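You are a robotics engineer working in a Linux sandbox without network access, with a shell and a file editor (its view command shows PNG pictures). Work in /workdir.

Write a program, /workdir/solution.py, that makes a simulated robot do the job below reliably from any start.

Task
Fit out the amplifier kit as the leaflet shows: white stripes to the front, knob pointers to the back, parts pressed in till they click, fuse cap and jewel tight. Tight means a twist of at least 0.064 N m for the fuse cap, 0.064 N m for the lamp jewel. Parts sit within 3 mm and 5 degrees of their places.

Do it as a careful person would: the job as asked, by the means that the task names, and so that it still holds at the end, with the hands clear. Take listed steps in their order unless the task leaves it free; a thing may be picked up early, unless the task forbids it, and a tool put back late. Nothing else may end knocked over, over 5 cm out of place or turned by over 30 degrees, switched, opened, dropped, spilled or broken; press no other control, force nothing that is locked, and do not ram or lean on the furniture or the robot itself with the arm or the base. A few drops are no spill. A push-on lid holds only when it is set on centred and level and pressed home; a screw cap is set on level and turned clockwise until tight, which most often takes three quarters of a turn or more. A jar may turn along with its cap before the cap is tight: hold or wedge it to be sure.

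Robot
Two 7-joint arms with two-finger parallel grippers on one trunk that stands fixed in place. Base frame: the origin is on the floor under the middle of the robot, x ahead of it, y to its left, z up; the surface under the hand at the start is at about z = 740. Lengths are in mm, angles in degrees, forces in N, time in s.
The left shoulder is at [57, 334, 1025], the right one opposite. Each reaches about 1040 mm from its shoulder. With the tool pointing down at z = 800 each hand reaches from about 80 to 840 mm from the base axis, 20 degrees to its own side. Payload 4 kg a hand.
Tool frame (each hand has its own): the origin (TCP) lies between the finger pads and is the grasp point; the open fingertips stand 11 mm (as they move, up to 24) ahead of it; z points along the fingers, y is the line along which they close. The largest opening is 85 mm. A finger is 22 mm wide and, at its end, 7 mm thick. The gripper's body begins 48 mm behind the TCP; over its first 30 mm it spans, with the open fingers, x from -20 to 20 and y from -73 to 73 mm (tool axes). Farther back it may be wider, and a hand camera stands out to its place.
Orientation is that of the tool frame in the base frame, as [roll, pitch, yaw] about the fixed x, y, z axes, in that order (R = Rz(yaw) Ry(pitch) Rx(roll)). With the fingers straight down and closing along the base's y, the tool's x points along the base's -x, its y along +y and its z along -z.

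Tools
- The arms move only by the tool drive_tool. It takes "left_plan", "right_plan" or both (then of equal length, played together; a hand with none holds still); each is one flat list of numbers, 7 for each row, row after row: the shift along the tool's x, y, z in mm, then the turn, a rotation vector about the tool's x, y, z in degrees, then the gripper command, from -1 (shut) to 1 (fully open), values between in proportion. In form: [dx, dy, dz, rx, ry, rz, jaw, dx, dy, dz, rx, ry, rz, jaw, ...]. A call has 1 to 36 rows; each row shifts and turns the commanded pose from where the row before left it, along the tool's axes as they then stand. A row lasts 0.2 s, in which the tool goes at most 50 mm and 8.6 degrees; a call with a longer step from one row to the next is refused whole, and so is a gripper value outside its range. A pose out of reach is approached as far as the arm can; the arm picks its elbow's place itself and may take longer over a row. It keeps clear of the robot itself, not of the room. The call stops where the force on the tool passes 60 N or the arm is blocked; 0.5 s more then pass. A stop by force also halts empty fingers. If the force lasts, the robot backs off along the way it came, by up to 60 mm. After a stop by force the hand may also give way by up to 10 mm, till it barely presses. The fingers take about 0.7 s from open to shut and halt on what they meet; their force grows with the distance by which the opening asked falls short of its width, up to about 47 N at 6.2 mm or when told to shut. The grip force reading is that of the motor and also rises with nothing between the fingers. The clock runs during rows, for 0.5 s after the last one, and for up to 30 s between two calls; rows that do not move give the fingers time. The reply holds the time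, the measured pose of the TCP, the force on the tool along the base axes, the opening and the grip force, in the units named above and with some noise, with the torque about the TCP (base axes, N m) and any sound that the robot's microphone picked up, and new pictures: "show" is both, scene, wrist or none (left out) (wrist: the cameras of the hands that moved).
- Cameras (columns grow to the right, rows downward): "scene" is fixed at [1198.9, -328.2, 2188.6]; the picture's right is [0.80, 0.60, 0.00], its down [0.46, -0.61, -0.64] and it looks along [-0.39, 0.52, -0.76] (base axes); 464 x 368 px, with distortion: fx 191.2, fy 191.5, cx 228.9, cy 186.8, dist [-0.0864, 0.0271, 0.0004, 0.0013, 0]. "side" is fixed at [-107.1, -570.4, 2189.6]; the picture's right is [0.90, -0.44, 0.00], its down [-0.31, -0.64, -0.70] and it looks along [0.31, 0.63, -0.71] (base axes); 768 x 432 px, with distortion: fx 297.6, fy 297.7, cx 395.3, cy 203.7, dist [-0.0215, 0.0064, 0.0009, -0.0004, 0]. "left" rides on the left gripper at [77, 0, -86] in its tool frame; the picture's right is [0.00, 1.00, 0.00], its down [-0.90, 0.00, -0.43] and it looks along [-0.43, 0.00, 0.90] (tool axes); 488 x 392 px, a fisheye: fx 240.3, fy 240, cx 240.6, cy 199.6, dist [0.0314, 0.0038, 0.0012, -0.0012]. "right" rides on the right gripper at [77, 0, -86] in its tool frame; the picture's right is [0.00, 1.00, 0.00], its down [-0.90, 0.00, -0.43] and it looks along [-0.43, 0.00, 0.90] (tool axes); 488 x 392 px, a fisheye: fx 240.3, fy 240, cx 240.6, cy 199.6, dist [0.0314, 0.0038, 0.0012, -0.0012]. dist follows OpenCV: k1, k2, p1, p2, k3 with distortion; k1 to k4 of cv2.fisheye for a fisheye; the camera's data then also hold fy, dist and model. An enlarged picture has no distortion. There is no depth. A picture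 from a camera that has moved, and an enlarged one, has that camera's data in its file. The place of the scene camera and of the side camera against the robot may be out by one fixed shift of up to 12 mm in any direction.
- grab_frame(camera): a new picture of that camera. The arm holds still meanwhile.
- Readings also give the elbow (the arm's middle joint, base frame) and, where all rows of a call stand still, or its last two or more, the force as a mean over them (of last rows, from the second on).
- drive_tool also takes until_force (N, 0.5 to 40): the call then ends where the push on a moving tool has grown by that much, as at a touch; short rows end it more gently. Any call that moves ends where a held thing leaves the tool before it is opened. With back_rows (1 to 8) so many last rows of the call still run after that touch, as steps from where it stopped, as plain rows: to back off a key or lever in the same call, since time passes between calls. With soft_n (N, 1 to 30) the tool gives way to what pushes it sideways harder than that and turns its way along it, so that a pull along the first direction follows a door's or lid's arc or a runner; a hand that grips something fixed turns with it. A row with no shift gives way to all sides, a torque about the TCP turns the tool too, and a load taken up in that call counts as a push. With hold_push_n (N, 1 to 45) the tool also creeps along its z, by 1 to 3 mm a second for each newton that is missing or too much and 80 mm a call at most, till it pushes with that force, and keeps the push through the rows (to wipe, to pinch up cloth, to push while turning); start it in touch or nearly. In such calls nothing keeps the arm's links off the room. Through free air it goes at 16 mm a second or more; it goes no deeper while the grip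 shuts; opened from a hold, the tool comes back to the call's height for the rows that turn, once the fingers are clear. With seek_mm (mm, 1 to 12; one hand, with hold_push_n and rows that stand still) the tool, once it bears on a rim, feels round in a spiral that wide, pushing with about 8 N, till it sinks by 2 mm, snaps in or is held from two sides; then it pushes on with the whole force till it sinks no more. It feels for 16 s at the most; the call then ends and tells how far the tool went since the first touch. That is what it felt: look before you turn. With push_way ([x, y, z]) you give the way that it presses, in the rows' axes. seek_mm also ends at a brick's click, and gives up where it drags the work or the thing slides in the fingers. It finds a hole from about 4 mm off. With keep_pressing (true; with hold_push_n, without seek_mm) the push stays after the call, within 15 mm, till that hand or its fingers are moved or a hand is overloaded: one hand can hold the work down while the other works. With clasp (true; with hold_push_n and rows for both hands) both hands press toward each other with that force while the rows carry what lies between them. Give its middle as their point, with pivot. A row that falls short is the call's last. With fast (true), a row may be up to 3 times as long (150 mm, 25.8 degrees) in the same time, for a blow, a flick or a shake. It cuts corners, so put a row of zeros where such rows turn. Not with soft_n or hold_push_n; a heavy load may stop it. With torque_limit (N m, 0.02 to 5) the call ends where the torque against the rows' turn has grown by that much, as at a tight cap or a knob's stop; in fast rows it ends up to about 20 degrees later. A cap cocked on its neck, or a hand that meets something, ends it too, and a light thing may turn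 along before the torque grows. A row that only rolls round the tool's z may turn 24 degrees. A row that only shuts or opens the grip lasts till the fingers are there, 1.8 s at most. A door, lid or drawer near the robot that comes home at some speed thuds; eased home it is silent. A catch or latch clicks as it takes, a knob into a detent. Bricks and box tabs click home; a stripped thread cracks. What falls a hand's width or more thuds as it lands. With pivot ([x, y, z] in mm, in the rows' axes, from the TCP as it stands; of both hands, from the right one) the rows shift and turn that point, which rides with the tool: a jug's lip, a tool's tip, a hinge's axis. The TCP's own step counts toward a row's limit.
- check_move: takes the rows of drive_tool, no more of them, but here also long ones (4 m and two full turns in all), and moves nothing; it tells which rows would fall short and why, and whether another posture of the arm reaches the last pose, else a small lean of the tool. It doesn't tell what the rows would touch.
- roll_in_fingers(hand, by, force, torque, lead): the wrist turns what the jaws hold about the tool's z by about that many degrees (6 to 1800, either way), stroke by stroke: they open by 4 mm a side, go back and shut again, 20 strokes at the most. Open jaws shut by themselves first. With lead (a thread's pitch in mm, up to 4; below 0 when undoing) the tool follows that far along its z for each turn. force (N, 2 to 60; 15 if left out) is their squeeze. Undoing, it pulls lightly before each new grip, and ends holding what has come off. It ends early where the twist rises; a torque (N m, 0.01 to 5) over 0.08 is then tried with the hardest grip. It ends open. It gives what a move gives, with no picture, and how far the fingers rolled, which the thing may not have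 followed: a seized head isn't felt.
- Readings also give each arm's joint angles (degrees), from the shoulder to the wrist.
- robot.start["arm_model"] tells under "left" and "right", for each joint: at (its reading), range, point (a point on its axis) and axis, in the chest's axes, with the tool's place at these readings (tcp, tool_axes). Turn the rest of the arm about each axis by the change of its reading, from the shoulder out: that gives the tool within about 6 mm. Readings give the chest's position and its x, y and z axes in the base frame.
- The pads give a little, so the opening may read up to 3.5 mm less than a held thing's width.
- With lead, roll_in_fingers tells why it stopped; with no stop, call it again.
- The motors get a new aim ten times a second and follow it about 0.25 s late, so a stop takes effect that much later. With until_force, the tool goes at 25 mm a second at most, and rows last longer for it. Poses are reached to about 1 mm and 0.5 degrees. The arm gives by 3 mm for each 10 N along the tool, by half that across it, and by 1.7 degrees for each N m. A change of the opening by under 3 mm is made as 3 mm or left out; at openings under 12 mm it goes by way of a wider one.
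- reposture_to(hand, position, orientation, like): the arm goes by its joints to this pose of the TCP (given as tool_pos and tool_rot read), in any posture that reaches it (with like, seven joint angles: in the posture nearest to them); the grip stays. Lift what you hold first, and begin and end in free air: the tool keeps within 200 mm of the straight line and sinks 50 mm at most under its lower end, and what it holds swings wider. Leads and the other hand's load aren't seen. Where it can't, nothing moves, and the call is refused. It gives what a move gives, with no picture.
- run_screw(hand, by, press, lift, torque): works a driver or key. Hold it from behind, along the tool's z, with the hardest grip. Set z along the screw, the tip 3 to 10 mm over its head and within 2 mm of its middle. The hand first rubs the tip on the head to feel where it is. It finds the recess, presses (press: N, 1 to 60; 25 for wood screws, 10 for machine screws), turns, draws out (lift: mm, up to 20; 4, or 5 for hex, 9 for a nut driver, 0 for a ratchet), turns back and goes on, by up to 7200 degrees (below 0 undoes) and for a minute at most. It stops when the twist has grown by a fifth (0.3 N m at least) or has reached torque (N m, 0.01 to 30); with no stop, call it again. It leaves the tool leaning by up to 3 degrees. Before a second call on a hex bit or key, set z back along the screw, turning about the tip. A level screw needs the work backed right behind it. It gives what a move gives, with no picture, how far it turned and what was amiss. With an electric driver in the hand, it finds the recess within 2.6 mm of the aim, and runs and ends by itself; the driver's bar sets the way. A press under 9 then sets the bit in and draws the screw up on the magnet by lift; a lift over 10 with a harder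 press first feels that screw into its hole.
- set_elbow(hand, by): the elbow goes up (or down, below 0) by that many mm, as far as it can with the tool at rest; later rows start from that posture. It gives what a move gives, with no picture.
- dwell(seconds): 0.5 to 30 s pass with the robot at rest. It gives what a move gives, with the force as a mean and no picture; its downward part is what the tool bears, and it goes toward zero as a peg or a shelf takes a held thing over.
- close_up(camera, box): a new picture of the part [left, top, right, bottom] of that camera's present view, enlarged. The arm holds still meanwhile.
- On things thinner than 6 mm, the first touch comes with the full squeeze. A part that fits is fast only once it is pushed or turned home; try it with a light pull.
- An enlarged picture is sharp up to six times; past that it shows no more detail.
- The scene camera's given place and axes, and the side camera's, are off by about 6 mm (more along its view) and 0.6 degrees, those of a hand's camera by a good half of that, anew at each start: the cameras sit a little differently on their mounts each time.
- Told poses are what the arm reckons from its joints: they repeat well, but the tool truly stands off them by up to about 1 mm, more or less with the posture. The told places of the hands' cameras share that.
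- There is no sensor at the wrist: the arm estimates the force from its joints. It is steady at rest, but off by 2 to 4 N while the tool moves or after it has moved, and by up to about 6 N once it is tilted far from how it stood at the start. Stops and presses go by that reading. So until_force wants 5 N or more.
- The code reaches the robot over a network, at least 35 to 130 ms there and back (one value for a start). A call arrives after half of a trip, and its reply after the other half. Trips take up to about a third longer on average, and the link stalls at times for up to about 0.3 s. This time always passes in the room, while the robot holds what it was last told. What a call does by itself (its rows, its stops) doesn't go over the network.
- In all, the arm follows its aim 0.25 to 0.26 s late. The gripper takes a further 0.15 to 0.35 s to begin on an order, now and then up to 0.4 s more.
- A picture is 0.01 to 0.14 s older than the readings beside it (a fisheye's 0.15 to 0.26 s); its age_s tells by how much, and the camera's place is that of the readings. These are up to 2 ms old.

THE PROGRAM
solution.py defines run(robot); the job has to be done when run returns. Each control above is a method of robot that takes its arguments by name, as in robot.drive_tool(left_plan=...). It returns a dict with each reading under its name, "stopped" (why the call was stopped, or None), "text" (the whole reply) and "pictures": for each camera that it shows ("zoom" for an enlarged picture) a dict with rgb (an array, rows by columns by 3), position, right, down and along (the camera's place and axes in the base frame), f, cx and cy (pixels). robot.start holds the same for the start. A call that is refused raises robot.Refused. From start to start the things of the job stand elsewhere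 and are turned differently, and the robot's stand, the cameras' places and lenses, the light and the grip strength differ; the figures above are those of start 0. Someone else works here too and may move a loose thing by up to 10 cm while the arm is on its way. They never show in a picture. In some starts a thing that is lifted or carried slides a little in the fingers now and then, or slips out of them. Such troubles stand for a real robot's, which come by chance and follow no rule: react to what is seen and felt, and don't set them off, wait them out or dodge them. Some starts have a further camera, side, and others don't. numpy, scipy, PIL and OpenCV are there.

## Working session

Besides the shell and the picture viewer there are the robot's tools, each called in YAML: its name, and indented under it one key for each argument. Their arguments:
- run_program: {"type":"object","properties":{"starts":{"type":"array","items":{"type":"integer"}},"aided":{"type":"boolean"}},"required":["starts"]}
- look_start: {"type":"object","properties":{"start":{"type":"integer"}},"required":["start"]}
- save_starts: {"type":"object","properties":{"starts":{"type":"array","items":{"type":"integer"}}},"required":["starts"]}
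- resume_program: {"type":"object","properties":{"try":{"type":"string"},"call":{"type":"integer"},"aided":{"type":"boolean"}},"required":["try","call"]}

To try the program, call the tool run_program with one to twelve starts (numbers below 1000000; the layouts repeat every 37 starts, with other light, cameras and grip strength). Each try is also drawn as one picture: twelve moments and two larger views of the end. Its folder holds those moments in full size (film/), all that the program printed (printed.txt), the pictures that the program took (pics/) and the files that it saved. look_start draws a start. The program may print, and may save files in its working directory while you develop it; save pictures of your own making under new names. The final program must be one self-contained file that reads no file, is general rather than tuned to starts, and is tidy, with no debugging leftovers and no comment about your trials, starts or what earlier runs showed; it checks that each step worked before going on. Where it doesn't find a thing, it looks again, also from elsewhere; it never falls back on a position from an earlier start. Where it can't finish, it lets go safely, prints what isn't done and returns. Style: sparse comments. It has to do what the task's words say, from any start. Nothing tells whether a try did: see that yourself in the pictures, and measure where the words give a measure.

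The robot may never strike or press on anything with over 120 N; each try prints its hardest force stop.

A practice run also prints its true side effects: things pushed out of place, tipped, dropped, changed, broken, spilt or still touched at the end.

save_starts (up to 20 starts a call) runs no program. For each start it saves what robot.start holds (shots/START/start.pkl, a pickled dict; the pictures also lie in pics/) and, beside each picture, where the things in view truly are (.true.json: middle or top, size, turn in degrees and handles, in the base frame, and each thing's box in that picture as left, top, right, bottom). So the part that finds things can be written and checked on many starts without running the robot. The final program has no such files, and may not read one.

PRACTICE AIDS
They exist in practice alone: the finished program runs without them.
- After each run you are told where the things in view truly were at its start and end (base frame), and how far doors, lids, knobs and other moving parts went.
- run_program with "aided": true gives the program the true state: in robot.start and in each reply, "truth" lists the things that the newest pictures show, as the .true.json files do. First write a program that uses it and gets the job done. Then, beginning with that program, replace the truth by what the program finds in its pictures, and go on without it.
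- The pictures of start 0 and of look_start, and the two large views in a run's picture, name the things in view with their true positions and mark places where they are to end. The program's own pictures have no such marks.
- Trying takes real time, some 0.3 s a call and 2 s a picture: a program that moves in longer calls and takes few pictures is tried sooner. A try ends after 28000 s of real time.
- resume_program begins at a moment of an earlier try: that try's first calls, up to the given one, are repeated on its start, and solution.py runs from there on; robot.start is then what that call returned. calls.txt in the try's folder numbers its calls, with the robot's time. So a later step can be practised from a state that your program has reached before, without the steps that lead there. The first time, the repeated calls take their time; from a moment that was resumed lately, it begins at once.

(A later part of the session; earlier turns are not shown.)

```bash
cd /workdir; cat src/f_eyes.py
```

```text
# ---------------------------------------------------------------- looking round

class Station:
    """The robot at its bench, and what it has seen there."""

    def __init__(self, robot):
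        self.robot, self.reply = robot, robot.start
        self.clicked = False        # a snap was heard, and no pop since
        self.shaken = []            # pressed parts that a hand was near when something popped
        self.hands, self.bench = [Hand(self, 0), Hand(self, 1)], Bench()
        self.dice = np.random.default_rng(0)
        self.dismissed = []         # guesses that a close look did not bear out

    def note(self, reply):
        self.reply, heard = reply, str(reply.get('heard'))
        if 'snap' in heard or 'pop' in heard:
            self.clicked = heard.rfind('snap') > heard.rfind('pop')
        if 'pop' in heard and not any(hand.pulling for hand in self.hands):
            pressed = [part for part in self.bench.parts if part.fast and part.name in PRESSED]
            self.shaken += sorted(pressed, key=lambda part: min(hand.distance(part) for hand in self.hands))[:2]

    def go(self, hand, p, R):
        self.park(self.hands[1 - hand.index])
        unseen = [(0, 0, 0, 2000, 2000, 0, 828)] * int(np.linalg.norm((p - hand.p)[:2]) > 60)
        hand.travel(p, R, self.bench.obstacles() + unseen)

    def park(self, hand):
        p = np.array([380., 460. * hand.side, 1010.])
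        if np.linalg.norm(hand.p - p) > 20:
            hand.travel(p, attitude(90. * hand.side, np.zeros(3)), self.bench.obstacles())

    def face(self, point, azimuth, slant, distance, hands=None, yaw=None, part=None):
        """Brings a camera to where it sees the point from about that side, slant and distance; returns its hand."""
        n, obstacles, best = 1500, self.bench.obstacles(), (np.inf,)
        for spread in (1, 2.5, 4):
            miss = self.dice.normal(size=(n, 6)) * spread
            away = rot(UP, azimuth + 11 * miss[:, 0]) @ rot(ACROSS, slant + 6 * miss[:, 1]) @ UP
            eye = point + away * distance * np.exp(0.12 * miss[:, 2:3])
            turn = self.dice.uniform(0, 360, n) if yaw is None else yaw + 15 * miss[:, 3]
            R = attitude(turn, np.c_[12 * miss[:, 4:], np.zeros(n)])
            p = eye - R @ CAMERA
            aside = self.hands[0].pixel(((point - p)[:, None] @ R)[:, 0]) - (240, 135)
            cost = (miss[:, :3] ** 2).sum(1) + 0.3 * (miss[:, 3:] ** 2).sum(1) + ((aside / (60, 45)) ** 2).sum(1)
            keep = np.argsort(cost)[:400]
            p, R, away, cost = p[keep], R[keep], away[keep], cost[keep]
            if part:
                sight = (point + away[:, None] * np.arange(part.kind.radius, 150, 6)[:, None]).reshape(-1, 3)
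                hidden = crowding(np.zeros((1, 4)), sight, np.eye(3), self.bench.obstacles(part), 0.5, 14)
                cost += np.minimum(hidden.reshape(len(p), -1).max(1), 30) / 2
            for hand in hands or self.hands:
                total = (cost + 0.5 * strain(hand.side, p, R) + crowding(hand.shape, p, R, obstacles, 15, 30)
                         + np.linalg.norm(p - hand.p, axis=1) / 200 + np.linalg.norm(R - hand.R, axis=(1, 2)))
                k = total.argmin()
                best = min(best, (total[k], hand, p[k], R[k]), key=lambda option: option[0])
            if best[0] < 15 * spread:
                break
        if not np.isfinite(best[0]):
            raise Trouble('no camera gets a view of the place')
        self.go(*best[1:])
        return best[1]

    def sweep(self):
        """Wide pictures of the whole table."""
        views = []
        for hand in self.hands:
            for x, y in ((470, 500), (700, 500), (700, 290), (470, 290), (470, 80), (700, 80)):
                point = np.array([x, y * hand.side, TABLE])
                views.append(self.face(point, 180, 18 if x > 600 else 3, 350, [hand]).look_wide())
            hand.camera.balance(views[-6:])
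        return views

    def find_kit(self):
        """Wide pictures, with the chassis, the block and the tray that they show."""
        for _ in range(3):
            views = self.sweep()
            score, block, tray = find_boards(views)
            fits = [adjust(views, frame, 10) for _, frame in find_frames('chassis', views, 320, 360)[:4]]
            chassis, count = max(fits, key=lambda fit: fit[1])
            if count >= 4 and score > 0.45:
                return views, chassis, block, tray
        raise Trouble('the kit is not to be seen')

    def survey(self):
        """Finds the chassis, the boards and the parts, and learns how the cameras are mounted."""
        bench = self.bench
        wide, bench.chassis, bench.block, bench.tray = self.find_kit()
        bench.mark_back()
        bench.parts = [Part('rectifier', hole, UP) for frame in (bench.block, bench.tray) for hole in holes_of(frame)]
        sockets, near = {}, {}
        for hand in self.hands[::-1]:
            sockets[hand] = self.study_chassis(hand)
            name = max(('block', 'tray'), key=lambda name: getattr(bench, name).origin[1] * hand.side)
            middle = getattr(bench, name).at(0, 0, 770)
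            near[name] = [self.face(middle, side, 22, 270, [hand]).look(middle, 270) for side in (140, 220)]
        for reach in (8, 3):
            bench.chassis, _ = adjust(sum(sockets.values(), wide), bench.chassis, reach, [h.camera for h in self.hands])
        for view in near['block'] + near['tray']:
            view.correct()
        for hand, views in sockets.items():
            for view in views:
                self.note_misses(hand, view)

        bench.block, bench.tray = (refit(name, near[name], getattr(bench, name))[1] for name in ('block', 'tray'))
        bench.parts = []
        bench.find_stand(near['tray'])
        bench.admit([part for name in KINDS if KINDS[name].plug for part in bench.in_holes(name, near['block'])]
                    + bench.in_holes('fuse', near['tray']), 0.62)
        bench.admit([part for name in bench.missing() if not KINDS[name].plug
                     for part in bench.guesses(name, near['tray'], bench.tray.origin, 96, False, 6)], 0.72)
        for part in bench.parts:
            if part.kind.keyed:
                part.mark = clear_mark(part, near['block' if part.kind.plug else 'tray'], 25)
            if part.score < 0.85:
                part.score = 0
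        self.search(wide + near['block'] + near['tray'])

    def study_chassis(self, hand):
        """Pictures of the sockets with the hand turned three ways, which shows how its camera is mounted."""
        near = min((self.bench.chassis.at(x, 0, SOCKET_TOP) for x in (-60, 0, 60)),
                   key=lambda point: np.linalg.norm(point - SHOULDER * (1, hand.side, 1)))
        return [self.face(near, 180 if k == 0 else yaw, slant, distance, [hand], yaw).look(near, 220)
                for k, (yaw, slant, distance) in enumerate(((150 * hand.side, 20, 260), (60 * hand.side, 8, 190),
                                                            (-70 * hand.side, 8, 190)))]

    def note_misses(self, hand, view):
        seen = sightings(view, self.bench.chassis, 4)
        hand.misses += [(point, point - self.bench.chassis.at(*mark)) for mark, point in seen]
        return len(seen)

    def check_chassis(self):
        """Follows the chassis if it has shifted a little; tells whether it was seen."""
        was = self.bench.chassis
        points = [was.at(x, -60, DECK) for x in (-50, 50)]
        chassis, count = adjust([self.face(point, was.yaw - 90, 12, 280).look(point, 260) for point in points], was, 14)
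        if count >= 3 and self.bench.follow('chassis', chassis, 2.5):
            for hand in self.hands:
                hand.misses = []
        return count >= 3

    def check_board(self, name):
        """The same for the block or the tray."""
        middle = getattr(self.bench, name).at(0, 0, 770)
        views = [self.face(middle, side, 22, 280).look(middle, 300) for side in (140, 220)]
        score, frame = refit(name, views, getattr(self.bench, name))
        if score > 0.45:
            self.bench.follow(name, frame, 2.5)
        return score > 0.45

    def check_near(self, point):
        """Checks whatever could have been pushed by work at the point."""
        for name, half in HALVES.items():
            if getattr(self.bench, name).covers(point, half + 60):
                if not (self.check_chassis() if name == 'chassis' else self.check_board(name)):
                    self.check_kit()

    def check_kit(self):
        """Wide pictures; follows the chassis and the boards if these show them elsewhere."""
        views, *frames = self.find_kit()
        for name, frame in zip(HALVES, frames):
            if self.bench.follow(name, frame, 15):
                self.check_chassis() if name == 'chassis' else self.check_board(name)
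        return views

    def search(self, views, middle=np.array([600., 0., 0.]), half=(288, 608)):
        """Takes a close look at whatever in the pictures resembles a missing part; returns all that it made of them."""
        def alike(guess, others):
            return sum(other.name == guess.name and abs(other.axis @ guess.axis) > 0.7 and guess.overlaps(other)
                       for other in others)
        bench, tried, found = self.bench, [], []
        guesses = [replace(guess, score=guess.score - 0.35 * alike(guess, self.dismissed))
                   for guess in bench.candidates(bench.missing(), views, middle, half, 6)]
        for guess in sorted(guesses, key=lambda guess: -guess.score):
            if guess.name not in bench.missing() or guess.score < 0.33 or alike(guess, tried) or len(tried) >= 12:
                continue
            rivals = [part for part in bench.parts if guess.overlaps(part)]
            for part in rivals:    # it may have been knocked aside
                if not part.home and guess.score > max(0.6, fitted(part, views, (1.5, 0.6)).score):
                    part.score = 0
            if not rivals:
                tried.append(guess)
                with suppress(Trouble):
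                    found.append(self.examine(guess))
                    bench.admit(found[-1:], 0.85)
                    self.dismissed += [guess] * int(found[-1].score < 0.5)
        bench.mark_back()
        return found

    def examine(self, guess):
        """The part's pose and score from two close pictures."""
        middle, sides = guess.middle, (140, 220)
        if guess.lying:
            sides = sorted(bearing(guess.axis) + np.array([25, 155, 205, 335]), key=lambda side: heading(side)[0])[:2]
        views = [self.face(middle, side, 32, 230, part=guess).look(middle, guess.kind.length + 60) for side in sides]
        part = self.bench.settled(guess, views)
        if part.name in COVERS and part.score > 0.5 and not guess.home:
            return self.right_way_round(part, views)
        if part.upright and part.kind.keyed:
            part.mark = clear_mark(part, views, 25)
        return part

    def right_way_round(self, part, views):
        """Turns the pose of a shield or the cap to agree with how its two ends look."""
        def facing(end, view):
            return unit(view.eye - end.top) @ end.axis
        votes, other = [], reversed_part(part)
        for end in (part, other):
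            if end.axis[2] > -0.5 and max(facing(end, view) for view in views) < 0.5:
                with suppress(Trouble):
                    views = views + [self.face(end.top, bearing(end.axis), 48, 200, part=part).look(end.top, 90)]
            view = max(views, key=lambda view: facing(end, view))
            votes.append(ramp(facing(end, view), 0.2, 0.5) * looks_like_top(end, view))
        return part if votes[0] >= votes[1] else replace(other, score=max(part.score, score_of(other, views[:2])))

    def look_for(self, name, near):
        """Searches round the point for a part that has gone, then the whole table."""
        near = np.r_[np.clip(near[:2], (300, -600), (780, 600)), TABLE]
        found = self.search([self.face(near, side, 15, 310).look(near, 380) for side in (120, 240)], near, 144)
        if name in self.bench.missing():
            found += self.search(self.check_kit())
        self.bench.admit([part for part in found if part.name == name], 0.62)

    def find_mark(self, part):
        """Looks at an upright part from one side after another till its mark shows squarely."""
        first = self.bench.chassis.yaw - 90 if part.home else 180
        point, slant = (part.foot + 20 * UP, 38) if part.kind.plug else (part.top, 22)
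        seen = []
        for turn in (0, 70, -70, 140, -140):
            side = bearing(seen[0][1]) if seen else first + turn
            view = self.face(point, side, slant, 210, part=part).look(part.middle, part.kind.length + 30)
            fit = fitted(part, [view], (0.8, 0.4, 0.2))
            if fit.score > 0.42:
                seen = sorted(seen + marks_seen(fit, [view]), key=lambda reading: reading[0])
            if seen and (seen[0][0] < 20 or len(seen) == 3):
                break
        part.mark = seen[0][1] if seen else None
```

```bash
cd /workdir; cat src/g_job.py; cat dev/h_log.py
```

```text
# ---------------------------------------------------------------- the job

class Job(Station):
    def __init__(self, robot):
        super().__init__(robot)
        self.astray = {}            # where parts that have gone were last seen, by name
        self.source = None          # the held part as it was before it was taken
        self.reseated = Counter()

    def work(self):
        """Goes through the places in the leaflet's order, and back to any that comes undone."""
        steps, troubles = Counter(), Counter()
        while places := [place for place in PLACES if self.is_due(place) and steps[place] < 40 and troubles[place] < 7]:
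            place = places[0]
            steps[place] += 1
            try:
                self.advance(place)
            except Exception as trouble:
                print(f'{place[0]}: {trouble}')
                troubles[place] += 1
                with suppress(Trouble, self.robot.Refused):
                    self.recover()
                if place[0] == 'shield' and not self.bench.at(place):    # it may have turned its valve
                    self.bench.at(('preamp', *place[1:])).mark = None
            for part in self.shaken:
                if not self.is_covered(part):
                    part.fast, part.mark = False, None
            self.shaken = []

    def is_covered(self, part):
        return any(self.bench.at((cover, *part.home[1:])) for cover in COVERS if COVERS[cover] == part.name)

    def is_done(self, place):
        part = self.bench.at(place)
        if not (part and part.score and part.fast) or part.kind.keyed and part.mark is None:
            return False
        return abs(self.turn_wanted(part)) < (3 if self.reseated[place] < 3 else 4.5)

    def is_due(self, place):
        name, x, y = place
        return not self.is_done(place) and (name not in COVERS or self.is_done((COVERS[name], x, y)))

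    def advance(self, place):
        part = self.bench.at(place)
        if not part:
            self.fetch(self.bench.target(place))
        elif not part.score or part.kind.keyed and part.mark is None:
            self.inspect(part)
        elif part.name in SCREWED:
            self.screw(part)
        elif part.name in PRESSED:
            self.reseat(part)
        else:
            part.fast = True

    def turn_wanted(self, part):
        return wrap(self.bench.chassis.yaw - 90 - bearing(part.mark)) if part.kind.keyed else 0

    def inspect(self, part):
        """Looks at a part whose pose is in doubt or whose mark is not known."""
        if part.score:
            self.find_mark(part)
            if part.mark is None:
                self.doubt(part, 'its mark is not to be seen')
            return
        seen = self.examine(part)
        self.bench.parts.remove(part)
        self.bench.admit([seen], 0.85 if np.linalg.norm(seen.middle - part.middle) > 5 else 0.42 if part.home else 0.55)
        if seen not in self.bench.parts:
            self.astray[part.name] = part.middle

    def doubt(self, part, why, *failures):
        part.score, part.failures = 0, part.failures + failures
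        raise Trouble(why)

    def fetch(self, target):
        """Does the next thing that brings a loose part nearer to the target."""
        bench, name = self.bench, target.name
        loose = [part for part in bench.parts if part.name == name and not part.home]
        unsure = [part for part in bench.parts if not part.score and not part.home]
        unsure += [part for part in loose if part.upright and part.kind.keyed and part.mark is None]
        if unsure:
            return self.inspect(unsure[0])
        if self.astray:
            return self.look_for(*self.astray.popitem())
        if not loose:
            self.look_for(name, (bench.block if target.kind.plug else bench.tray).origin)
            if not any(part.name == name and not part.home for part in bench.parts):
                raise Trouble('none is to be seen')
            return None
        leg = cheapest(plan_leg(bench, part, target) for part in loose if part.upright)
        for part in sorted(loose, key=lambda part: not in_the_open(bench, part)):
            if leg.cost > 8 * REGRIP and not part.upright:
                leg = cheapest([leg, plan_leg(bench, part, target)])
        for part in loose:
            if leg.cost > 10 * REGRIP:
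                leg = cheapest([leg, replace(room := plan_room(bench, part), cost=room.cost + 8 * REGRIP)])
        if not leg.part:
            self.doubt(loose[0], 'no grip reaches it')
        return self.drag(leg) if leg.dragged else self.carry(leg)

    def hover(self, hand, p, R):
        """Goes to just above the pose, clear of everything."""
        self.go(hand, p + UP * headroom(hand.shape, p[None], R[None], self.bench.obstacles(), 16), R)

    def reach_for(self, hand, part, hold, spin):
        """Brings the open fingers down round the part, after a last look at it."""
        def pose():
            return tuple(x[0, 0] for x in tool_poses(part, hold[None], [spin]))
        hand.opening = part.kind.width + PLAY
        try:
            self.hover(hand, *pose())
        except Trouble as trouble:
            self.doubt(part, str(trouble), pose())
        fit = fitted(part, [hand.look(part.middle, part.kind.length + 40)], (0.5, 0.25))
        if fit.score < (0.3 if part.name == 'fuse' else 0.5) and not part.home:
            self.doubt(part, 'it is not where it was', pose())
        trust = ramp(fit.score, 0.5, 0.9)
        part.foot, part.axis = (part.foot + trust * fit.foot) / (1 + trust), unit(part.axis + trust * fit.axis)
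        p, R = pose()
        entry = p - R[:, 2] * (0 if part.upright else hold[1] + 6)
        hand.settle(np.r_[entry[:2], hand.p[2]], R)
        stopped = hand.drive(hand.rows([(entry, R), (p, R)]), 2, until_force=8)
        if stopped and np.linalg.norm(hand.p - p) < 12:
            hand.move(p, R, 3, until_force=8)
        if np.linalg.norm(hand.p - p) > 3:
            self.doubt(part, 'the fingers met something on the way down', pose())

    def take(self, hand, part, hold, spin):
        self.reach_for(hand, part, hold, spin)
        held = part.moved(-hand.p @ hand.R, hand.R.T)
        part.fast, hand.pulling = False, bool(part.home)
        hand.grip(0)
        hand.pulling = False
        if not hand.closed_on(part):
            self.doubt(part, f'the fingers closed to {hand.width} mm', (hand.p, hand.R))
        hand.held = replace(held, foot=held.foot * (1, 0, 1), axis=unit(held.axis * (1, 0, 1)))
        self.bench.parts.remove(part)
        self.source = part

    def release(self, hand, part):
        """Leaves the part where it is."""
        self.bench.parts.append(part)
        hand.held = None
        hand.grip(max(hand.width, part.kind.width) + PLAY)
        hand.rise(self.bench.obstacles())

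    def carry(self, leg):
        hand = self.hands[leg.hand]
        self.take(hand, leg.part, leg.hold, leg.spin)
        self.source.failures += ((hand.p, hand.R),)
        self.put(hand, leg.goal)

    def drag(self, leg):
        """Slides a lying part a little way, between fingers that only just close on it."""
        hand, part, shift = self.hands[leg.hand], leg.part, leg.goal.foot - leg.part.foot
        self.reach_for(hand, part, leg.hold, leg.spin)
        hand.grip(part.kind.width - 2.5)
        start = hand.p
        hand.move(start + shift + 0.5 * UP, stride=5, until_force=12)
        self.bench.parts.remove(part)
        self.release(hand, replace(part, foot=part.foot + (hand.p - start) * (1, 1, 0), score=0,
                                   failures=part.failures + ((start, hand.R),)))
        self.check_near(part.middle)

    def check_hold(self, hand):
        """Follows the held part's mark, where the camera sees it, in case it has turned in the fingers."""
        part = hand.carried
        if not hand.closed_on(part):
            raise Trouble('it slipped out of the fingers')
        if part.kind.keyed and part.upright and self.source.upright:
            mark = clear_mark(part, [hand.look(part.middle, part.kind.length + 40)], 22)
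            if mark is not None and mark @ part.mark > 0.9:
                hand.held.mark = mark @ hand.R

    def aim(self, hand, goal):
        """The goal, corrected by where this hand's camera sees, and saw, the sockets and dials round it."""
        fresh = self.note_misses(hand, hand.look(goal.foot, 240))
        if not hand.misses:
            return goal
        points, misses = np.array(hand.misses).transpose(1, 0, 2)
        weights = 0.8 ** np.arange(len(points))[::-1] / (1 + (np.linalg.norm(points - goal.foot, axis=1) / 60) ** 2)
        weights[:len(points) - fresh] *= 0.3
        return replace(goal, foot=goal.foot + weights @ misses / weights.sum() + hand.drift * (goal.name == 'shield'))

    def put(self, hand, goal):
        """Carries the held part to the goal, sets it in, and presses it home if that is its place."""
        self.hover(hand, *hand.pose_for(goal))
        height, self.clicked = hand.p[2], False
        for spiral in (3, 6, 10):
            self.check_hold(hand)
            aimed = self.aim(hand, goal) if goal.home else goal
            p, R = hand.pose_for(aimed)
            hand.settle(np.r_[p[:2], height], R)
            if self.set_in(hand, aimed, min(spiral, goal.kind.radius)):
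                break
            hand.settle(np.r_[hand.p[:2], height], R, 10)
        else:
            raise Trouble('it does not go in')
        if goal.home and goal.name in PRESSED:
            self.press(hand, goal)
        else:
            in_hole = goal.upright and (goal.kind.plug or goal.name == 'fuse')
            self.release(hand, replace(goal, mark=None, fast=bool(goal.home) and goal.name == 'fuse',
                                       score=float(in_hole or bool(goal.home))))

    def set_in(self, hand, goal, spiral):
        """Lets the held part down into its place, feeling round if it catches; tells whether it got there."""
        def gap():
            return hand.carried.foot[2] - goal.foot[2]

        def is_in():
            return self.clicked or gap() < (0.6 if goal.home else 0.35) * depth or has_sunk(first, gap(), depth)
        p, R = hand.pose_for(goal)
        depth = self.bench.depth(goal)
        hand.touch_down(p + (depth + 5) * UP, R, 45)
        hand.touch_down(p - 15 * UP, R, 2.5)
        if not hand.closed_on(goal):
            raise Trouble('it slipped out of the fingers')
        first = gap()
        if first > depth + 0.45 * goal.kind.length + 4:
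            return False
        if goal.name == 'shield' and depth:
            found = hand.peck(p, R, depth)
        else:
            for _ in range(3 * bool(depth)):
                before = gap()
                if is_in():
                    break
                hand.seek(spiral)
                if before - gap() < 2:
                    break
            found = not depth or is_in()
        if goal.name == 'fuse' and depth:    # it is as low beside its holder as in it
            return hand.is_hemmed_in()
        low = gap()
        if found or not hand.lift_off(depth + 6):
            hand.held.foot = hand.held.foot + (1 - gap()) * UP @ hand.R
            return True
        if goal.name != 'shield':    # if the rim is that much higher, the part has slid in the fingers and was in
            beside = p + (3 if goal.name in SCREWED else 5) * R[:, 1]
            hand.move(np.r_[beside[:2], hand.p[2]], R)
            hand.touch_down(beside, R, 2.5)
            if has_sunk(gap(), low, depth):
                hand.held.foot = hand.held.foot + (1 - low) * UP @ hand.R
        return False

    def press(self, hand, goal):
        """Turns the held part, which stands in its place, till its mark is true, and presses it till it clicks."""
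        self.check_hold(hand)
        part = hand.carried
        if abs(self.turn_wanted(part)) > 1:
            R = rot(UP, self.turn_wanted(part))
            hand.move(part.foot + R @ (hand.p - part.foot), R @ hand.R)
        for force in (25, 35, 45, 45):
            if not self.clicked:
                hand.push(force)
        if not self.clicked:
            hand.drive([np.r_[-2.5 * UP @ hand.R, 0, 0, 0]] * 3, 2)
        hand.push(5)
        goal = replace(goal, mark=None)
        if not self.clicked or self.shaken and goal.name in COVERS:
            why = 'the valve under it has come loose' if self.clicked else 'it does not click'
            self.pull(hand, replace(goal, fast=True))
            raise Trouble(why)
        self.release(hand, goal)
        goal.fast = self.clicked

    def reseat(self, part):
        """Draws a part that is loose or turned off its seat, and puts it in anew."""
        index, hold, spin, _ = plan_strokes(self.bench, part, [10], facing=True)
        hand = self.hands[index]
        self.reseated[part.home] += 1
        self.take(hand, part, hold, spin - 5)
        self.pull(hand, replace(part, fast=True))
        self.source = replace(stops_for(self.bench, part, part.foot)[0], mark=part.frame[:, 0])
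        self.put(hand, self.bench.target(part.home))

    def pull(self, hand, part):
        """Draws the held part off its seat, or else leaves it there."""
        start, resting, hand.pulling = hand.p, hand.reading('wrist_force')[2], True
        for _ in range(10):
            hand.drive([np.r_[2 * UP @ hand.R, 0, 0, 0]] * 2, 3)
            lift, free = hand.p[2] - start[2], resting - hand.reading('wrist_force')[2] < 7
            self.log('  pull', hand.p - start, hand.reading('wrist_force'), round(resting, 1))
            if lift > (6 if free else 14):
                break
        hand.pulling = False
        if not free:
            hand.move(start, stride=4)
            hand.push(5)
            self.release(hand, replace(part, mark=None))
            raise Trouble('it does not come off')

    def screw(self, part):
        """Turns the part clockwise, stroke by stroke, till the fingers slip on it."""
        index, hold, spin, sweep = plan_strokes(self.bench, part, (20, 30, 45, 60, 90, 120))
        hand = self.hands[index]
        self.reach_for(hand, part, hold, spin)
        poses = list(zip(*(x[0] for x in tool_poses(part, hold[None], np.linspace(spin, spin - sweep, 7)))))

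        def stroke(poses, readings):
            total, step = 0, 6 // readings
            for k in range(0, 6, step):
                hand.pass_through(poses[k + 1:k + step + 1] if hold[0] else [poses[k + step]], 0, poses[k])
                lever = np.cross(hand.p - part.foot, hand.reading('wrist_force')) / 1000
                total += (hand.reading('wrist_torque') + lever)[2]
            return total / readings
        tight = 0
        for _ in range(int(2200 / sweep)):
            hand.grip(0)
            if not hand.closed_on(part):
                self.doubt(part, f'the fingers closed to {hand.width} mm')
            readings = 6 if tight else 2
            torque = stroke(poses, readings)
            hand.grip(part.kind.width + PLAY)
            torque -= stroke(poses[::-1], readings)
            self.log('stroke', part.name, _ * sweep, sweep, hold[0], readings, round(torque, 2))
            tight = tight + 1 if torque > 0.15 else 0
            if tight == 3:
                part.fast = True
                return
        self.doubt(part, 'it does not come tight')

    def let_go(self):
        """Puts back what a hand still holds, or else sets it down on the mat, and draws the open hands up."""
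        for hand in self.hands:
            with suppress(Trouble, self.robot.Refused):
                if hand.opening == 0:
                    hand.drive([], 4)
                if hand.held and hand.closed_on(hand.held):
                    self.put(hand, self.source)
                    self.bench.parts[-1].mark = None
            with suppress(Trouble, self.robot.Refused):
                if hand.held and hand.closed_on(hand.held):
                    spot = free_spots(self.bench, None, np.r_[430, 300 * hand.side, TABLE], 1)[0]
                    self.hover(hand, hand.p + spot - hand.carried.middle, hand.R)
            with suppress(Trouble, self.robot.Refused):
                if hand.held and hand.closed_on(hand.held):
                    hand.touch_down(hand.p - 250 * UP, hand.R, 45)
                    self.release(hand, replace(hand.carried, mark=None, score=0, fast=False))
                elif hand.held:
                    self.astray[hand.held.name] = hand.carried.middle
                if hand.opening == 0:
                    hand.held = None
                    hand.grip(hand.width + PLAY)
                hand.rise(self.bench.obstacles())

    def recover(self):
        points = [hand.p for hand in self.hands if hand.held or hand.p[2] < 940]
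        self.let_go()
        for point in points:
            self.check_near(point)

    def log(self, *args):
        pass


def run(robot):
    job = Job(robot)
    try:
        job.survey()
        job.work()
    except Exception as trouble:
        print(trouble)
    finally:
        job.let_go()
        for hand in job.hands:
            with suppress(Trouble, robot.Refused):
                job.park(hand)
    for name, x, y in PLACES:
        if not job.is_done((name, x, y)):
            print(f'Not done: the {name} at {x}, {y} mm on the chassis')

import sys, pickle, time, traceback, functools, resource
np.set_printoptions(precision=2, suppress=True, linewidth=250)
NM={'rectifier valve':'rectifier','output valve':'output','plug-in capacitor':'capacitor','preamp valve':'preamp','valve shield':'shield','mains fuse':'fuse','control knob':'knob','fuse cap':'cap','lamp jewel':'jewel'}
class D: limit=6000; said=0; most=10; calls=0; truth=[]; job=None; f=None; ev=None; t=0; t0=time.time(); views=[]
def L(*a):
    if D.f is None: D.f=open('log.txt','w')
    print(f'{D.calls:4d} {D.t:6.1f}',*a,file=D.f,flush=True)
def EV(kind,**k):
    if D.ev is None: D.ev=open('events.pkl','wb')
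    pickle.dump(dict(kind=kind,call=D.calls,truth=D.truth,**k),D.ev); D.ev.flush()
def ppack(p): return None if p is None else (p.name,p.foot,p.axis,p.mark,p.home,p.fast,p.score,p.failures)
def bpack(b): return dict(parts=[ppack(p) for p in b.parts],frames=[f and (f.origin,f.yaw) for f in (b.chassis,b.block,b.tray,b.stand)],back=b.back)
class Proxy:
    def __init__(s,r): s.r=r; s.start=r.start; s.Refused=r.Refused
    def __getattr__(s,n):
        def call(**k):
            if time.time()-D.t0>D.limit or D.said>D.most: raise SystemExit('watchdog')
            D.calls+=1; r=getattr(s.r,n)(**k); D.t=r.get('t',D.t)
            if n=='close_up': D.truth=r.get('truth',[])
            if 'crack' in str(r.get('heard')) or 'thud' in str(r.get('heard')): L('!!!!',r.get('heard'))
            if n!='drive_tool' and r.get('heard'): L('   heard',n,r.get('heard'))
            if n=='reposture_to': L('   reposture',k['hand'],np.array(k['position']))
            if n=='drive_tool' and (r['stopped'] or r.get('heard') or 'hold_push_n' in k):
                h='left' if 'left_plan' in k else 'right'
                L('   drive',*[f'{a[:5]}={b}' for a,b in k.items() if 'plan' not in a and a!='push_way'],np.array(r[h+'_tool_pos']),'F',np.array(r[h+'_wrist_force']),'w',r[h+'_grip_width'],r.get('heard') or '',(r['stopped'] or '').split(': ')[-1][:45])
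            return r
        return call
def near(p):
    c=[(np.linalg.norm(np.array(t['centre'])-p.middle),i) for i,t in enumerate(D.truth) if NM.get(t['name'])==p.name]
    return D.truth[min(c)[1]] if c and min(c)[0]<25 else None
def vs(p,R=np.eye(3)):
    t=near(p)
    if not t: return 'no truth'
    m='' if p.mark is None or not p.kind.keyed or not p.upright else f" dyaw {wrap(bearing(p.mark)-t['yaw']+90):.0f}"
    return f"err {np.round((p.middle-t['centre'])@R,1)} tilt {t['tilt']}/{np.degrees(np.arccos(np.clip(p.axis[2],-1,1))):.0f}{m}"
def after(cls,name):
    def deco(g):
        f=getattr(cls,name)
        @functools.wraps(f)
        def w(*a,**k):
            n=len(D.views); r=f(*a,**k); g(r,D.views[n:],*a,**k); return r
        setattr(cls,name,w)
    return deco
_shoot=Hand.shoot
def shoot(self,box):
    v=_shoot(self,box); D.views.append(dict(call=D.calls,hand=self.index,fix=np.r_[self.camera.fix,self.camera.offset],cast=self.camera.cast.copy(),p=self.p,R=self.R,w=self.width)); return v
Hand.shoot=shoot
def log(self,*a): L(*a)
Job.log=log
def before(cls,name):
    def deco(g):
        f=getattr(cls,name)
        @functools.wraps(f)
        def w(*a,**k):
            g(*a,**k); return f(*a,**k)
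        setattr(cls,name,w)
    return deco
def state(st,*a): EV('state',misses=[h.misses for h in st.hands],astray=st.astray,**bpack(st.bench))
for n in ('fetch','inspect','reseat','screw'): before(Job,n)(state)
@after(Station,'survey')
def _(r,V,st):
    b=st.bench; L('survey',*[f'{f.origin[:2].round()}{f.yaw:.0f}' for f in (b.chassis,b.block,b.tray)],'missing',b.missing(),' '.join(f"{p.name[:3]}{'' if p.upright else '_L'}:{p.score:.2f}" for p in b.parts),'back',round(b.back),'off',st.hands[0].camera.offset[:2].round(1),round(time.time()-D.t0))
    EV('survey',views=V,fixes=[(np.r_[h.camera.fix,h.camera.offset],h.camera.cast) for h in st.hands],**bpack(b))
@after(Station,'examine')
def _(r,V,st,p): L(' examine',p.name,f'{p.score:.2f}->{r.score:.2f}',r.middle.round(1),r.axis,vs(r)); EV('examine',views=V,guess=ppack(p),part=ppack(r),score=r.score)
@before(Station,'search')
def _(st,views,*a): EV('search',views=D.views[-len(views):],args=a,**bpack(st.bench)); L(' search',st.bench.missing(),len(views))
@after(Station,'find_mark')
def _(r,V,st,p): L(' mark',p.name,p.home and p.home[1:],len(V),vs(p),'' if p.mark is None or not p.home else f'wanted {st.turn_wanted(p):.1f}'); EV('mark',views=V,part=ppack(p))
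@after(Station,'check_chassis')
def _(r,V,st): L(' chassis',r,st.bench.chassis)
@after(Station,'check_board')
def _(r,V,st,n): L(' board',n,r,getattr(st.bench,n)); EV('board',views=V,name=n,**bpack(st.bench))
def leg(st,l):
    L('DRAG' if l.dragged else 'LEG',l.part.name,l.part.middle.round(),'LR'[l.hand],l.hold[:3],'spin',l.spin,f'cost {l.cost:.0f}',l.goal.home or f'stop {l.goal.foot.round()} {l.goal.axis}',round(time.time()-D.t0)); EV('leg',part=ppack(l.part),goal=ppack(l.goal),**bpack(st.bench))
before(Job,'carry')(leg); before(Job,'drag')(leg)
@before(Job,'reseat')
def _(st,p): L('RESEAT',p.home,p.fast)
@before(Job,'screw')
def _(st,p): L('SCREW',p.home)
_rf=Job.reach_for
def rf(st,h,p,hold,spin):
    global fitted
    f0=fitted
    def f(part,views,*a):
        fit=f0(part,views,*a); L('  reach',part.name,f'{fit.score:.2f}','moved',np.round(fit.middle-part.middle,1),vs(fit)); EV('reach',views=D.views[-1:],part=ppack(part),fit=ppack(fit),score=fit.score); return fit
    fitted=f
    try: return _rf(st,h,p,hold,spin)
    finally: fitted=f0
Job.reach_for=rf
@after(Job,'take')
def _(r,V,st,h,p,*a): L('  took w',h.width)
_ch=Job.check_hold
def ch(st,h):
    was=replace(h.held); n=len(D.views); _ch(st,h)
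    if len(D.views)>n: L('  hold w',h.width,'was',vs(was.moved(h.p,h.R),h.R),'| turned',round(wrap(bearing(h.carried.mark)-bearing(was.moved(h.p,h.R).mark)),1)); EV('hold',views=D.views[-1:],held=ppack(was),now=ppack(h.held))
Job.check_hold=ch
_aim=Job.aim
def aim(st,h,g):
    n=len(h.misses); r=_aim(st,h,g); L('  aim',(r.foot-g.foot)[:2],'fresh',len(h.misses)-n,vs(h.carried,h.R)); EV('aim',views=D.views[-1:],goal=ppack(g),held=ppack(h.held)); return r
Job.aim=aim
_si=Job.set_in
def si(st,h,g,*a):
    was=replace(h.held); r=_si(st,h,g,*a); L('  set_in',r,'off',(was.moved(h.p,h.R).foot-g.foot).round(1)); return r
Job.set_in=si
@before(Job,'recover')
def _(st): L('RECOVER')
_print=print
def print(*a,**k):
    if 'file' not in k:
        L('SAID',*a); D.said+=1
        if sys.exc_info()[0] not in (None,Trouble): L('EXC',traceback.format_exc())
    _print(*a,**k)
@after(Job,'advance')
def _(r,V,st,place):
    if st.is_done(place): L('DONE',place)
    if st.shaken: L('SHAKEN',[p.home for p in st.shaken])
_run=run
def run(robot):
    try: _run(Proxy(robot))
    except BaseException: L(traceback.format_exc()); _print(traceback.format_exc()[-200:])
    L('end',round(time.time()-D.t0),'cpu',round(time.process_time()),'MB',resource.getrusage(resource.RUSAGE_SELF).ru_maxrss//1000)
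```

```bash
cd /workdir; cat dev/x_e.py; for s in 121 129 145; do echo == $s; grep -n -i -E "jewel" runs/047_start$s/log.txt | cut -c1-170 | head -24; done
```

```text
D.most=26; D.limit=5500
def forced_carry(self, leg):
    if not hasattr(D,'drops'):
        D.rng=np.random.default_rng(int(abs(self.bench.chassis.origin[0]*100)))
        names=['rectifier','output','capacitor','preamp','shield','fuse','cap','jewel','knob']
        w=np.array([1,2,2,2,3,1,1.5,1.5,2])
        D.drops={n:D.rng.integers(KINDS[n].count) for n in ('shield','fuse','cap','jewel','knob')}
    name=leg.part.name
    D.drops[name]=D.drops.get(name,-1)-1
    globals()['leg'](self,leg)
    hand=self.hands[leg.hand]
    self.take(hand, leg.part, leg.hold, leg.spin)
    self.source.failures += ((hand.p, hand.R),)
    if D.drops[name]==-1:
        transit=D.rng.random()<0.2
        if transit:
            hand.rise(self.bench.obstacles())
            mid=hand.p+D.rng.uniform(0.2,0.6)*(leg.goal.foot-hand.p)*(1,1,0)
            mid=within_reach(hand.side,np.r_[mid[:2],max(hand.p[2],960)][None],hand.R[None])[0]
            hand.move(np.r_[hand.p[:2],mid[2]]); hand.move(mid)
        else:
            hand.move(within_reach(hand.side,(hand.p+D.rng.uniform(55,90)*UP)[None],hand.R[None])[0],stride=15)
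        if name in ('jewel','knob'):
            hand.move(hand.p+25*UP); hand.move(hand.p,rot(ACROSS,-D.rng.uniform(10,35))@hand.R)
        hand.grip(hand.width+12); hand.grip(0)
        raise Trouble(f'FORCED {"transit" if transit else "lift"} at {hand.carried.middle.round()}')
    self.put(hand, leg.goal)
Job.carry=forced_carry
_due=Job.is_due
Job.is_due=lambda job,place: place[0] not in ('rectifier','output') and _due(job,place)
== 121
247:1237 2295.7 LEG jewel [ 658. -362.  756.] R [24.   15.64 22.29] spin 300.0 cost 21 ('jewel', 162, -70) 2251
248:1240 2301.2   reach jewel 1.17 moved [ 0.8 -0.2  0. ] no truth
250:1248 2314.7 SAID jewel: FORCED lift at [ 670. -363.  854.]
253:1263 2340.2  search ['jewel'] 2
254:1306 2396.2  search ['jewel'] 12
255:1312 2421.8  examine jewel 0.57->0.34 [ 577.  -608.7  752. ] [0.19 0.98 0.  ] no truth
256:1318 2427.3  examine jewel 0.47->0.17 [ 446. -608.  752.] [-0.01  1.    0.  ] no truth
257:1325 2435.7  examine jewel 0.43->0.31 [ 720.  -603.1  752. ] [-0.13  0.99  0.  ] no truth
258:1333 2452.9  examine jewel 0.42->0.41 [879.5 352.7 756.2] [-0.04 -0.91  0.4 ] no truth
259:1342 2468.1  search ['jewel'] 2
260:1382 2510.5  search ['jewel'] 12
261:1393 2544.9  examine jewel 0.46->0.31 [884.1 385.4 752. ] [-0.29  0.96  0.  ] no truth
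262:1393 2544.9 SAID jewel: none is to be seen
265:1407 2562.8  search ['jewel'] 2
266:1448 2605.7  search ['jewel'] 12
267:1456 2641.6  examine jewel 0.50->0.32 [ 396.2 -628.4  752. ] [0.07 1.   0.  ] no truth
268:1463 2655.6  examine jewel 0.46->0.30 [ 630.7 -628.3  752. ] [0.29 0.96 0.  ] no truth
269:1470 2669.6  examine jewel 0.43->0.30 [ 722.9 -601.9  752. ] [-0.65 -0.76  0.  ] no truth
270:1470 2669.6 SAID jewel: none is to be seen
272:1476 2676.4  search ['jewel'] 2
273:1516 2722.0  search ['jewel'] 12
274:1516 2722.0 SAID jewel: none is to be seen
276:1522 2745.7  search ['jewel'] 2
277:1565 2801.9  search ['jewel'] 12
== 129
205: 744 1411.0 LEG jewel [ 606. -322.  756.] R [-20.    18.78  24.62] spin 65.0 cost 22 ('jewel', 162, -70) 1545
206: 749 1424.3   reach jewel 1.22 moved [0.  0.5 0. ] no truth
208: 757 1437.8 SAID jewel: FORCED lift at [ 613. -322.  839.]
211: 772 1454.2  search ['jewel'] 2
212: 813 1501.7  search ['jewel'] 12
213: 821 1538.7  examine jewel 0.79->0.33 [828.9 434.8 752. ] [0.11 0.99 0.  ] no truth
214: 827 1550.9  examine jewel 0.57->0.34 [829.3 443.  752. ] [ 0.01 -1.    0.  ] no truth
215: 837 1577.5  examine jewel 0.48->0.23 [ 569.6 -551.4  752. ] [0.14 0.99 0.  ] no truth
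216: 844 1591.3  examine jewel 0.45->0.26 [ 519.8 -595.   752. ] [0.23 0.97 0.  ] no truth
217: 851 1605.8  examine jewel 0.43->0.16 [ 692.7 -551.6  750. ] [0. 0. 1.] no truth
218: 859 1626.3  examine jewel 0.35->0.20 [ 670.1 -556.1  750. ] [0. 0. 1.] no truth
219: 867 1640.6  search ['jewel'] 2
220: 910 1701.7  search ['jewel'] 12
221: 917 1728.5  examine jewel 0.58->0.35 [ 810.7 -554.3  752. ] [-0.03 -1.    0.  ] no truth
222: 925 1743.1  examine jewel 0.42->0.33 [ 797.2 -553.6  752. ] [0.23 0.97 0.  ] no truth
223: 932 1750.3  examine jewel 0.42->0.28 [ 709.3 -545.7  752. ] [-0.03  1.    0.  ] no truth
224: 938 1761.0  examine jewel 0.41->0.16 [ 767.  -573.5  750. ] [0. 0. 1.] no truth
225: 945 1768.3  examine jewel 0.39->0.15 [ 795.4 -572.1  750. ] [0. 0. 1.] no truth
226: 951 1779.5  examine jewel 0.36->0.33 [ 672.8 -558.1  752. ] [0.52 0.85 0.  ] no truth
227: 957 1789.8  examine jewel 0.35->0.15 [ 705.2 -601.7  750. ] [0. 0. 1.] no truth
228: 964 1797.8  examine jewel 0.35->0.16 [ 817.5 -557.6  750. ] [0. 0. 1.] no truth
229: 972 1806.2  examine jewel 0.34->0.17 [ 718.2 -555.8  750. ] [0. 0. 1.] no truth
230: 972 1806.2 SAID jewel: none is to be seen
232: 979 1819.0  search ['jewel'] 2
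== 145
182: 613 1048.2 LEG jewel [ 568. -383.  756.] R [-20.    18.78  24.62] spin 60.0 cost 22 ('jewel', 162, -70) 1240
183: 620 1064.2   reach jewel 1.24 moved [-0.2  0.   0. ] no truth
185: 628 1077.1 SAID jewel: FORCED lift at [ 576. -383.  851.]
188: 642 1091.3  search ['jewel'] 2
189: 648 1098.1  examine jewel 0.38->0.18 [ 529.6 -271.6  752. ] [ 0.98 -0.21  0.  ] no truth
190: 692 1159.0  search ['jewel'] 12
191: 700 1192.2  examine jewel 0.67->0.38 [340.3 608.3 752. ] [ 0.58 -0.82  0.  ] no truth
192: 708 1215.3  examine jewel 0.58->0.40 [344.6 599.5 752. ] [-0.03  1.    0.  ] no truth
193: 716 1233.4  examine jewel 0.46->0.41 [779.6 304.9 752. ] [ 0.04 -1.    0.  ] no truth
194: 722 1244.0  examine jewel 0.40->0.46 [776.1 337.1 758. ] [0.02 0.92 0.39] no truth
195: 730 1260.3  examine jewel 0.38->0.27 [409.8 576.3 752. ] [0.2  0.98 0.  ] no truth
196: 739 1276.7  search ['jewel'] 2
197: 779 1318.9  search ['jewel'] 12
198: 788 1351.8  examine jewel 0.53->0.29 [789.  610.3 752. ] [0.02 1.   0.  ] no truth
199: 795 1363.2  examine jewel 0.40->0.17 [473.  609.5 752. ] [-0.02  1.    0.  ] no truth
200: 803 1378.3  examine jewel 0.39->0.33 [314.3 642.2 750. ] [0. 0. 1.] no truth
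201: 811 1392.5  examine jewel 0.35->0.14 [783.7 614.  750. ] [0. 0. 1.] no truth
202: 820 1407.1  examine jewel 0.33->0.32 [338.9 606.6 758.6] [0.32 0.85 0.42] no truth
203: 820 1407.1 SAID jewel: none is to be seen
205: 829 1423.4  search ['jewel'] 2
206: 869 1465.0  search ['jewel'] 12
207: 877 1499.9  examine jewel 0.51->0.38 [364.2 586.5 752. ] [0.73 0.69 0.  ] no truth
208: 877 1499.9 SAID jewel: none is to be seen
210: 886 1515.9  search ['jewel'] 2
```

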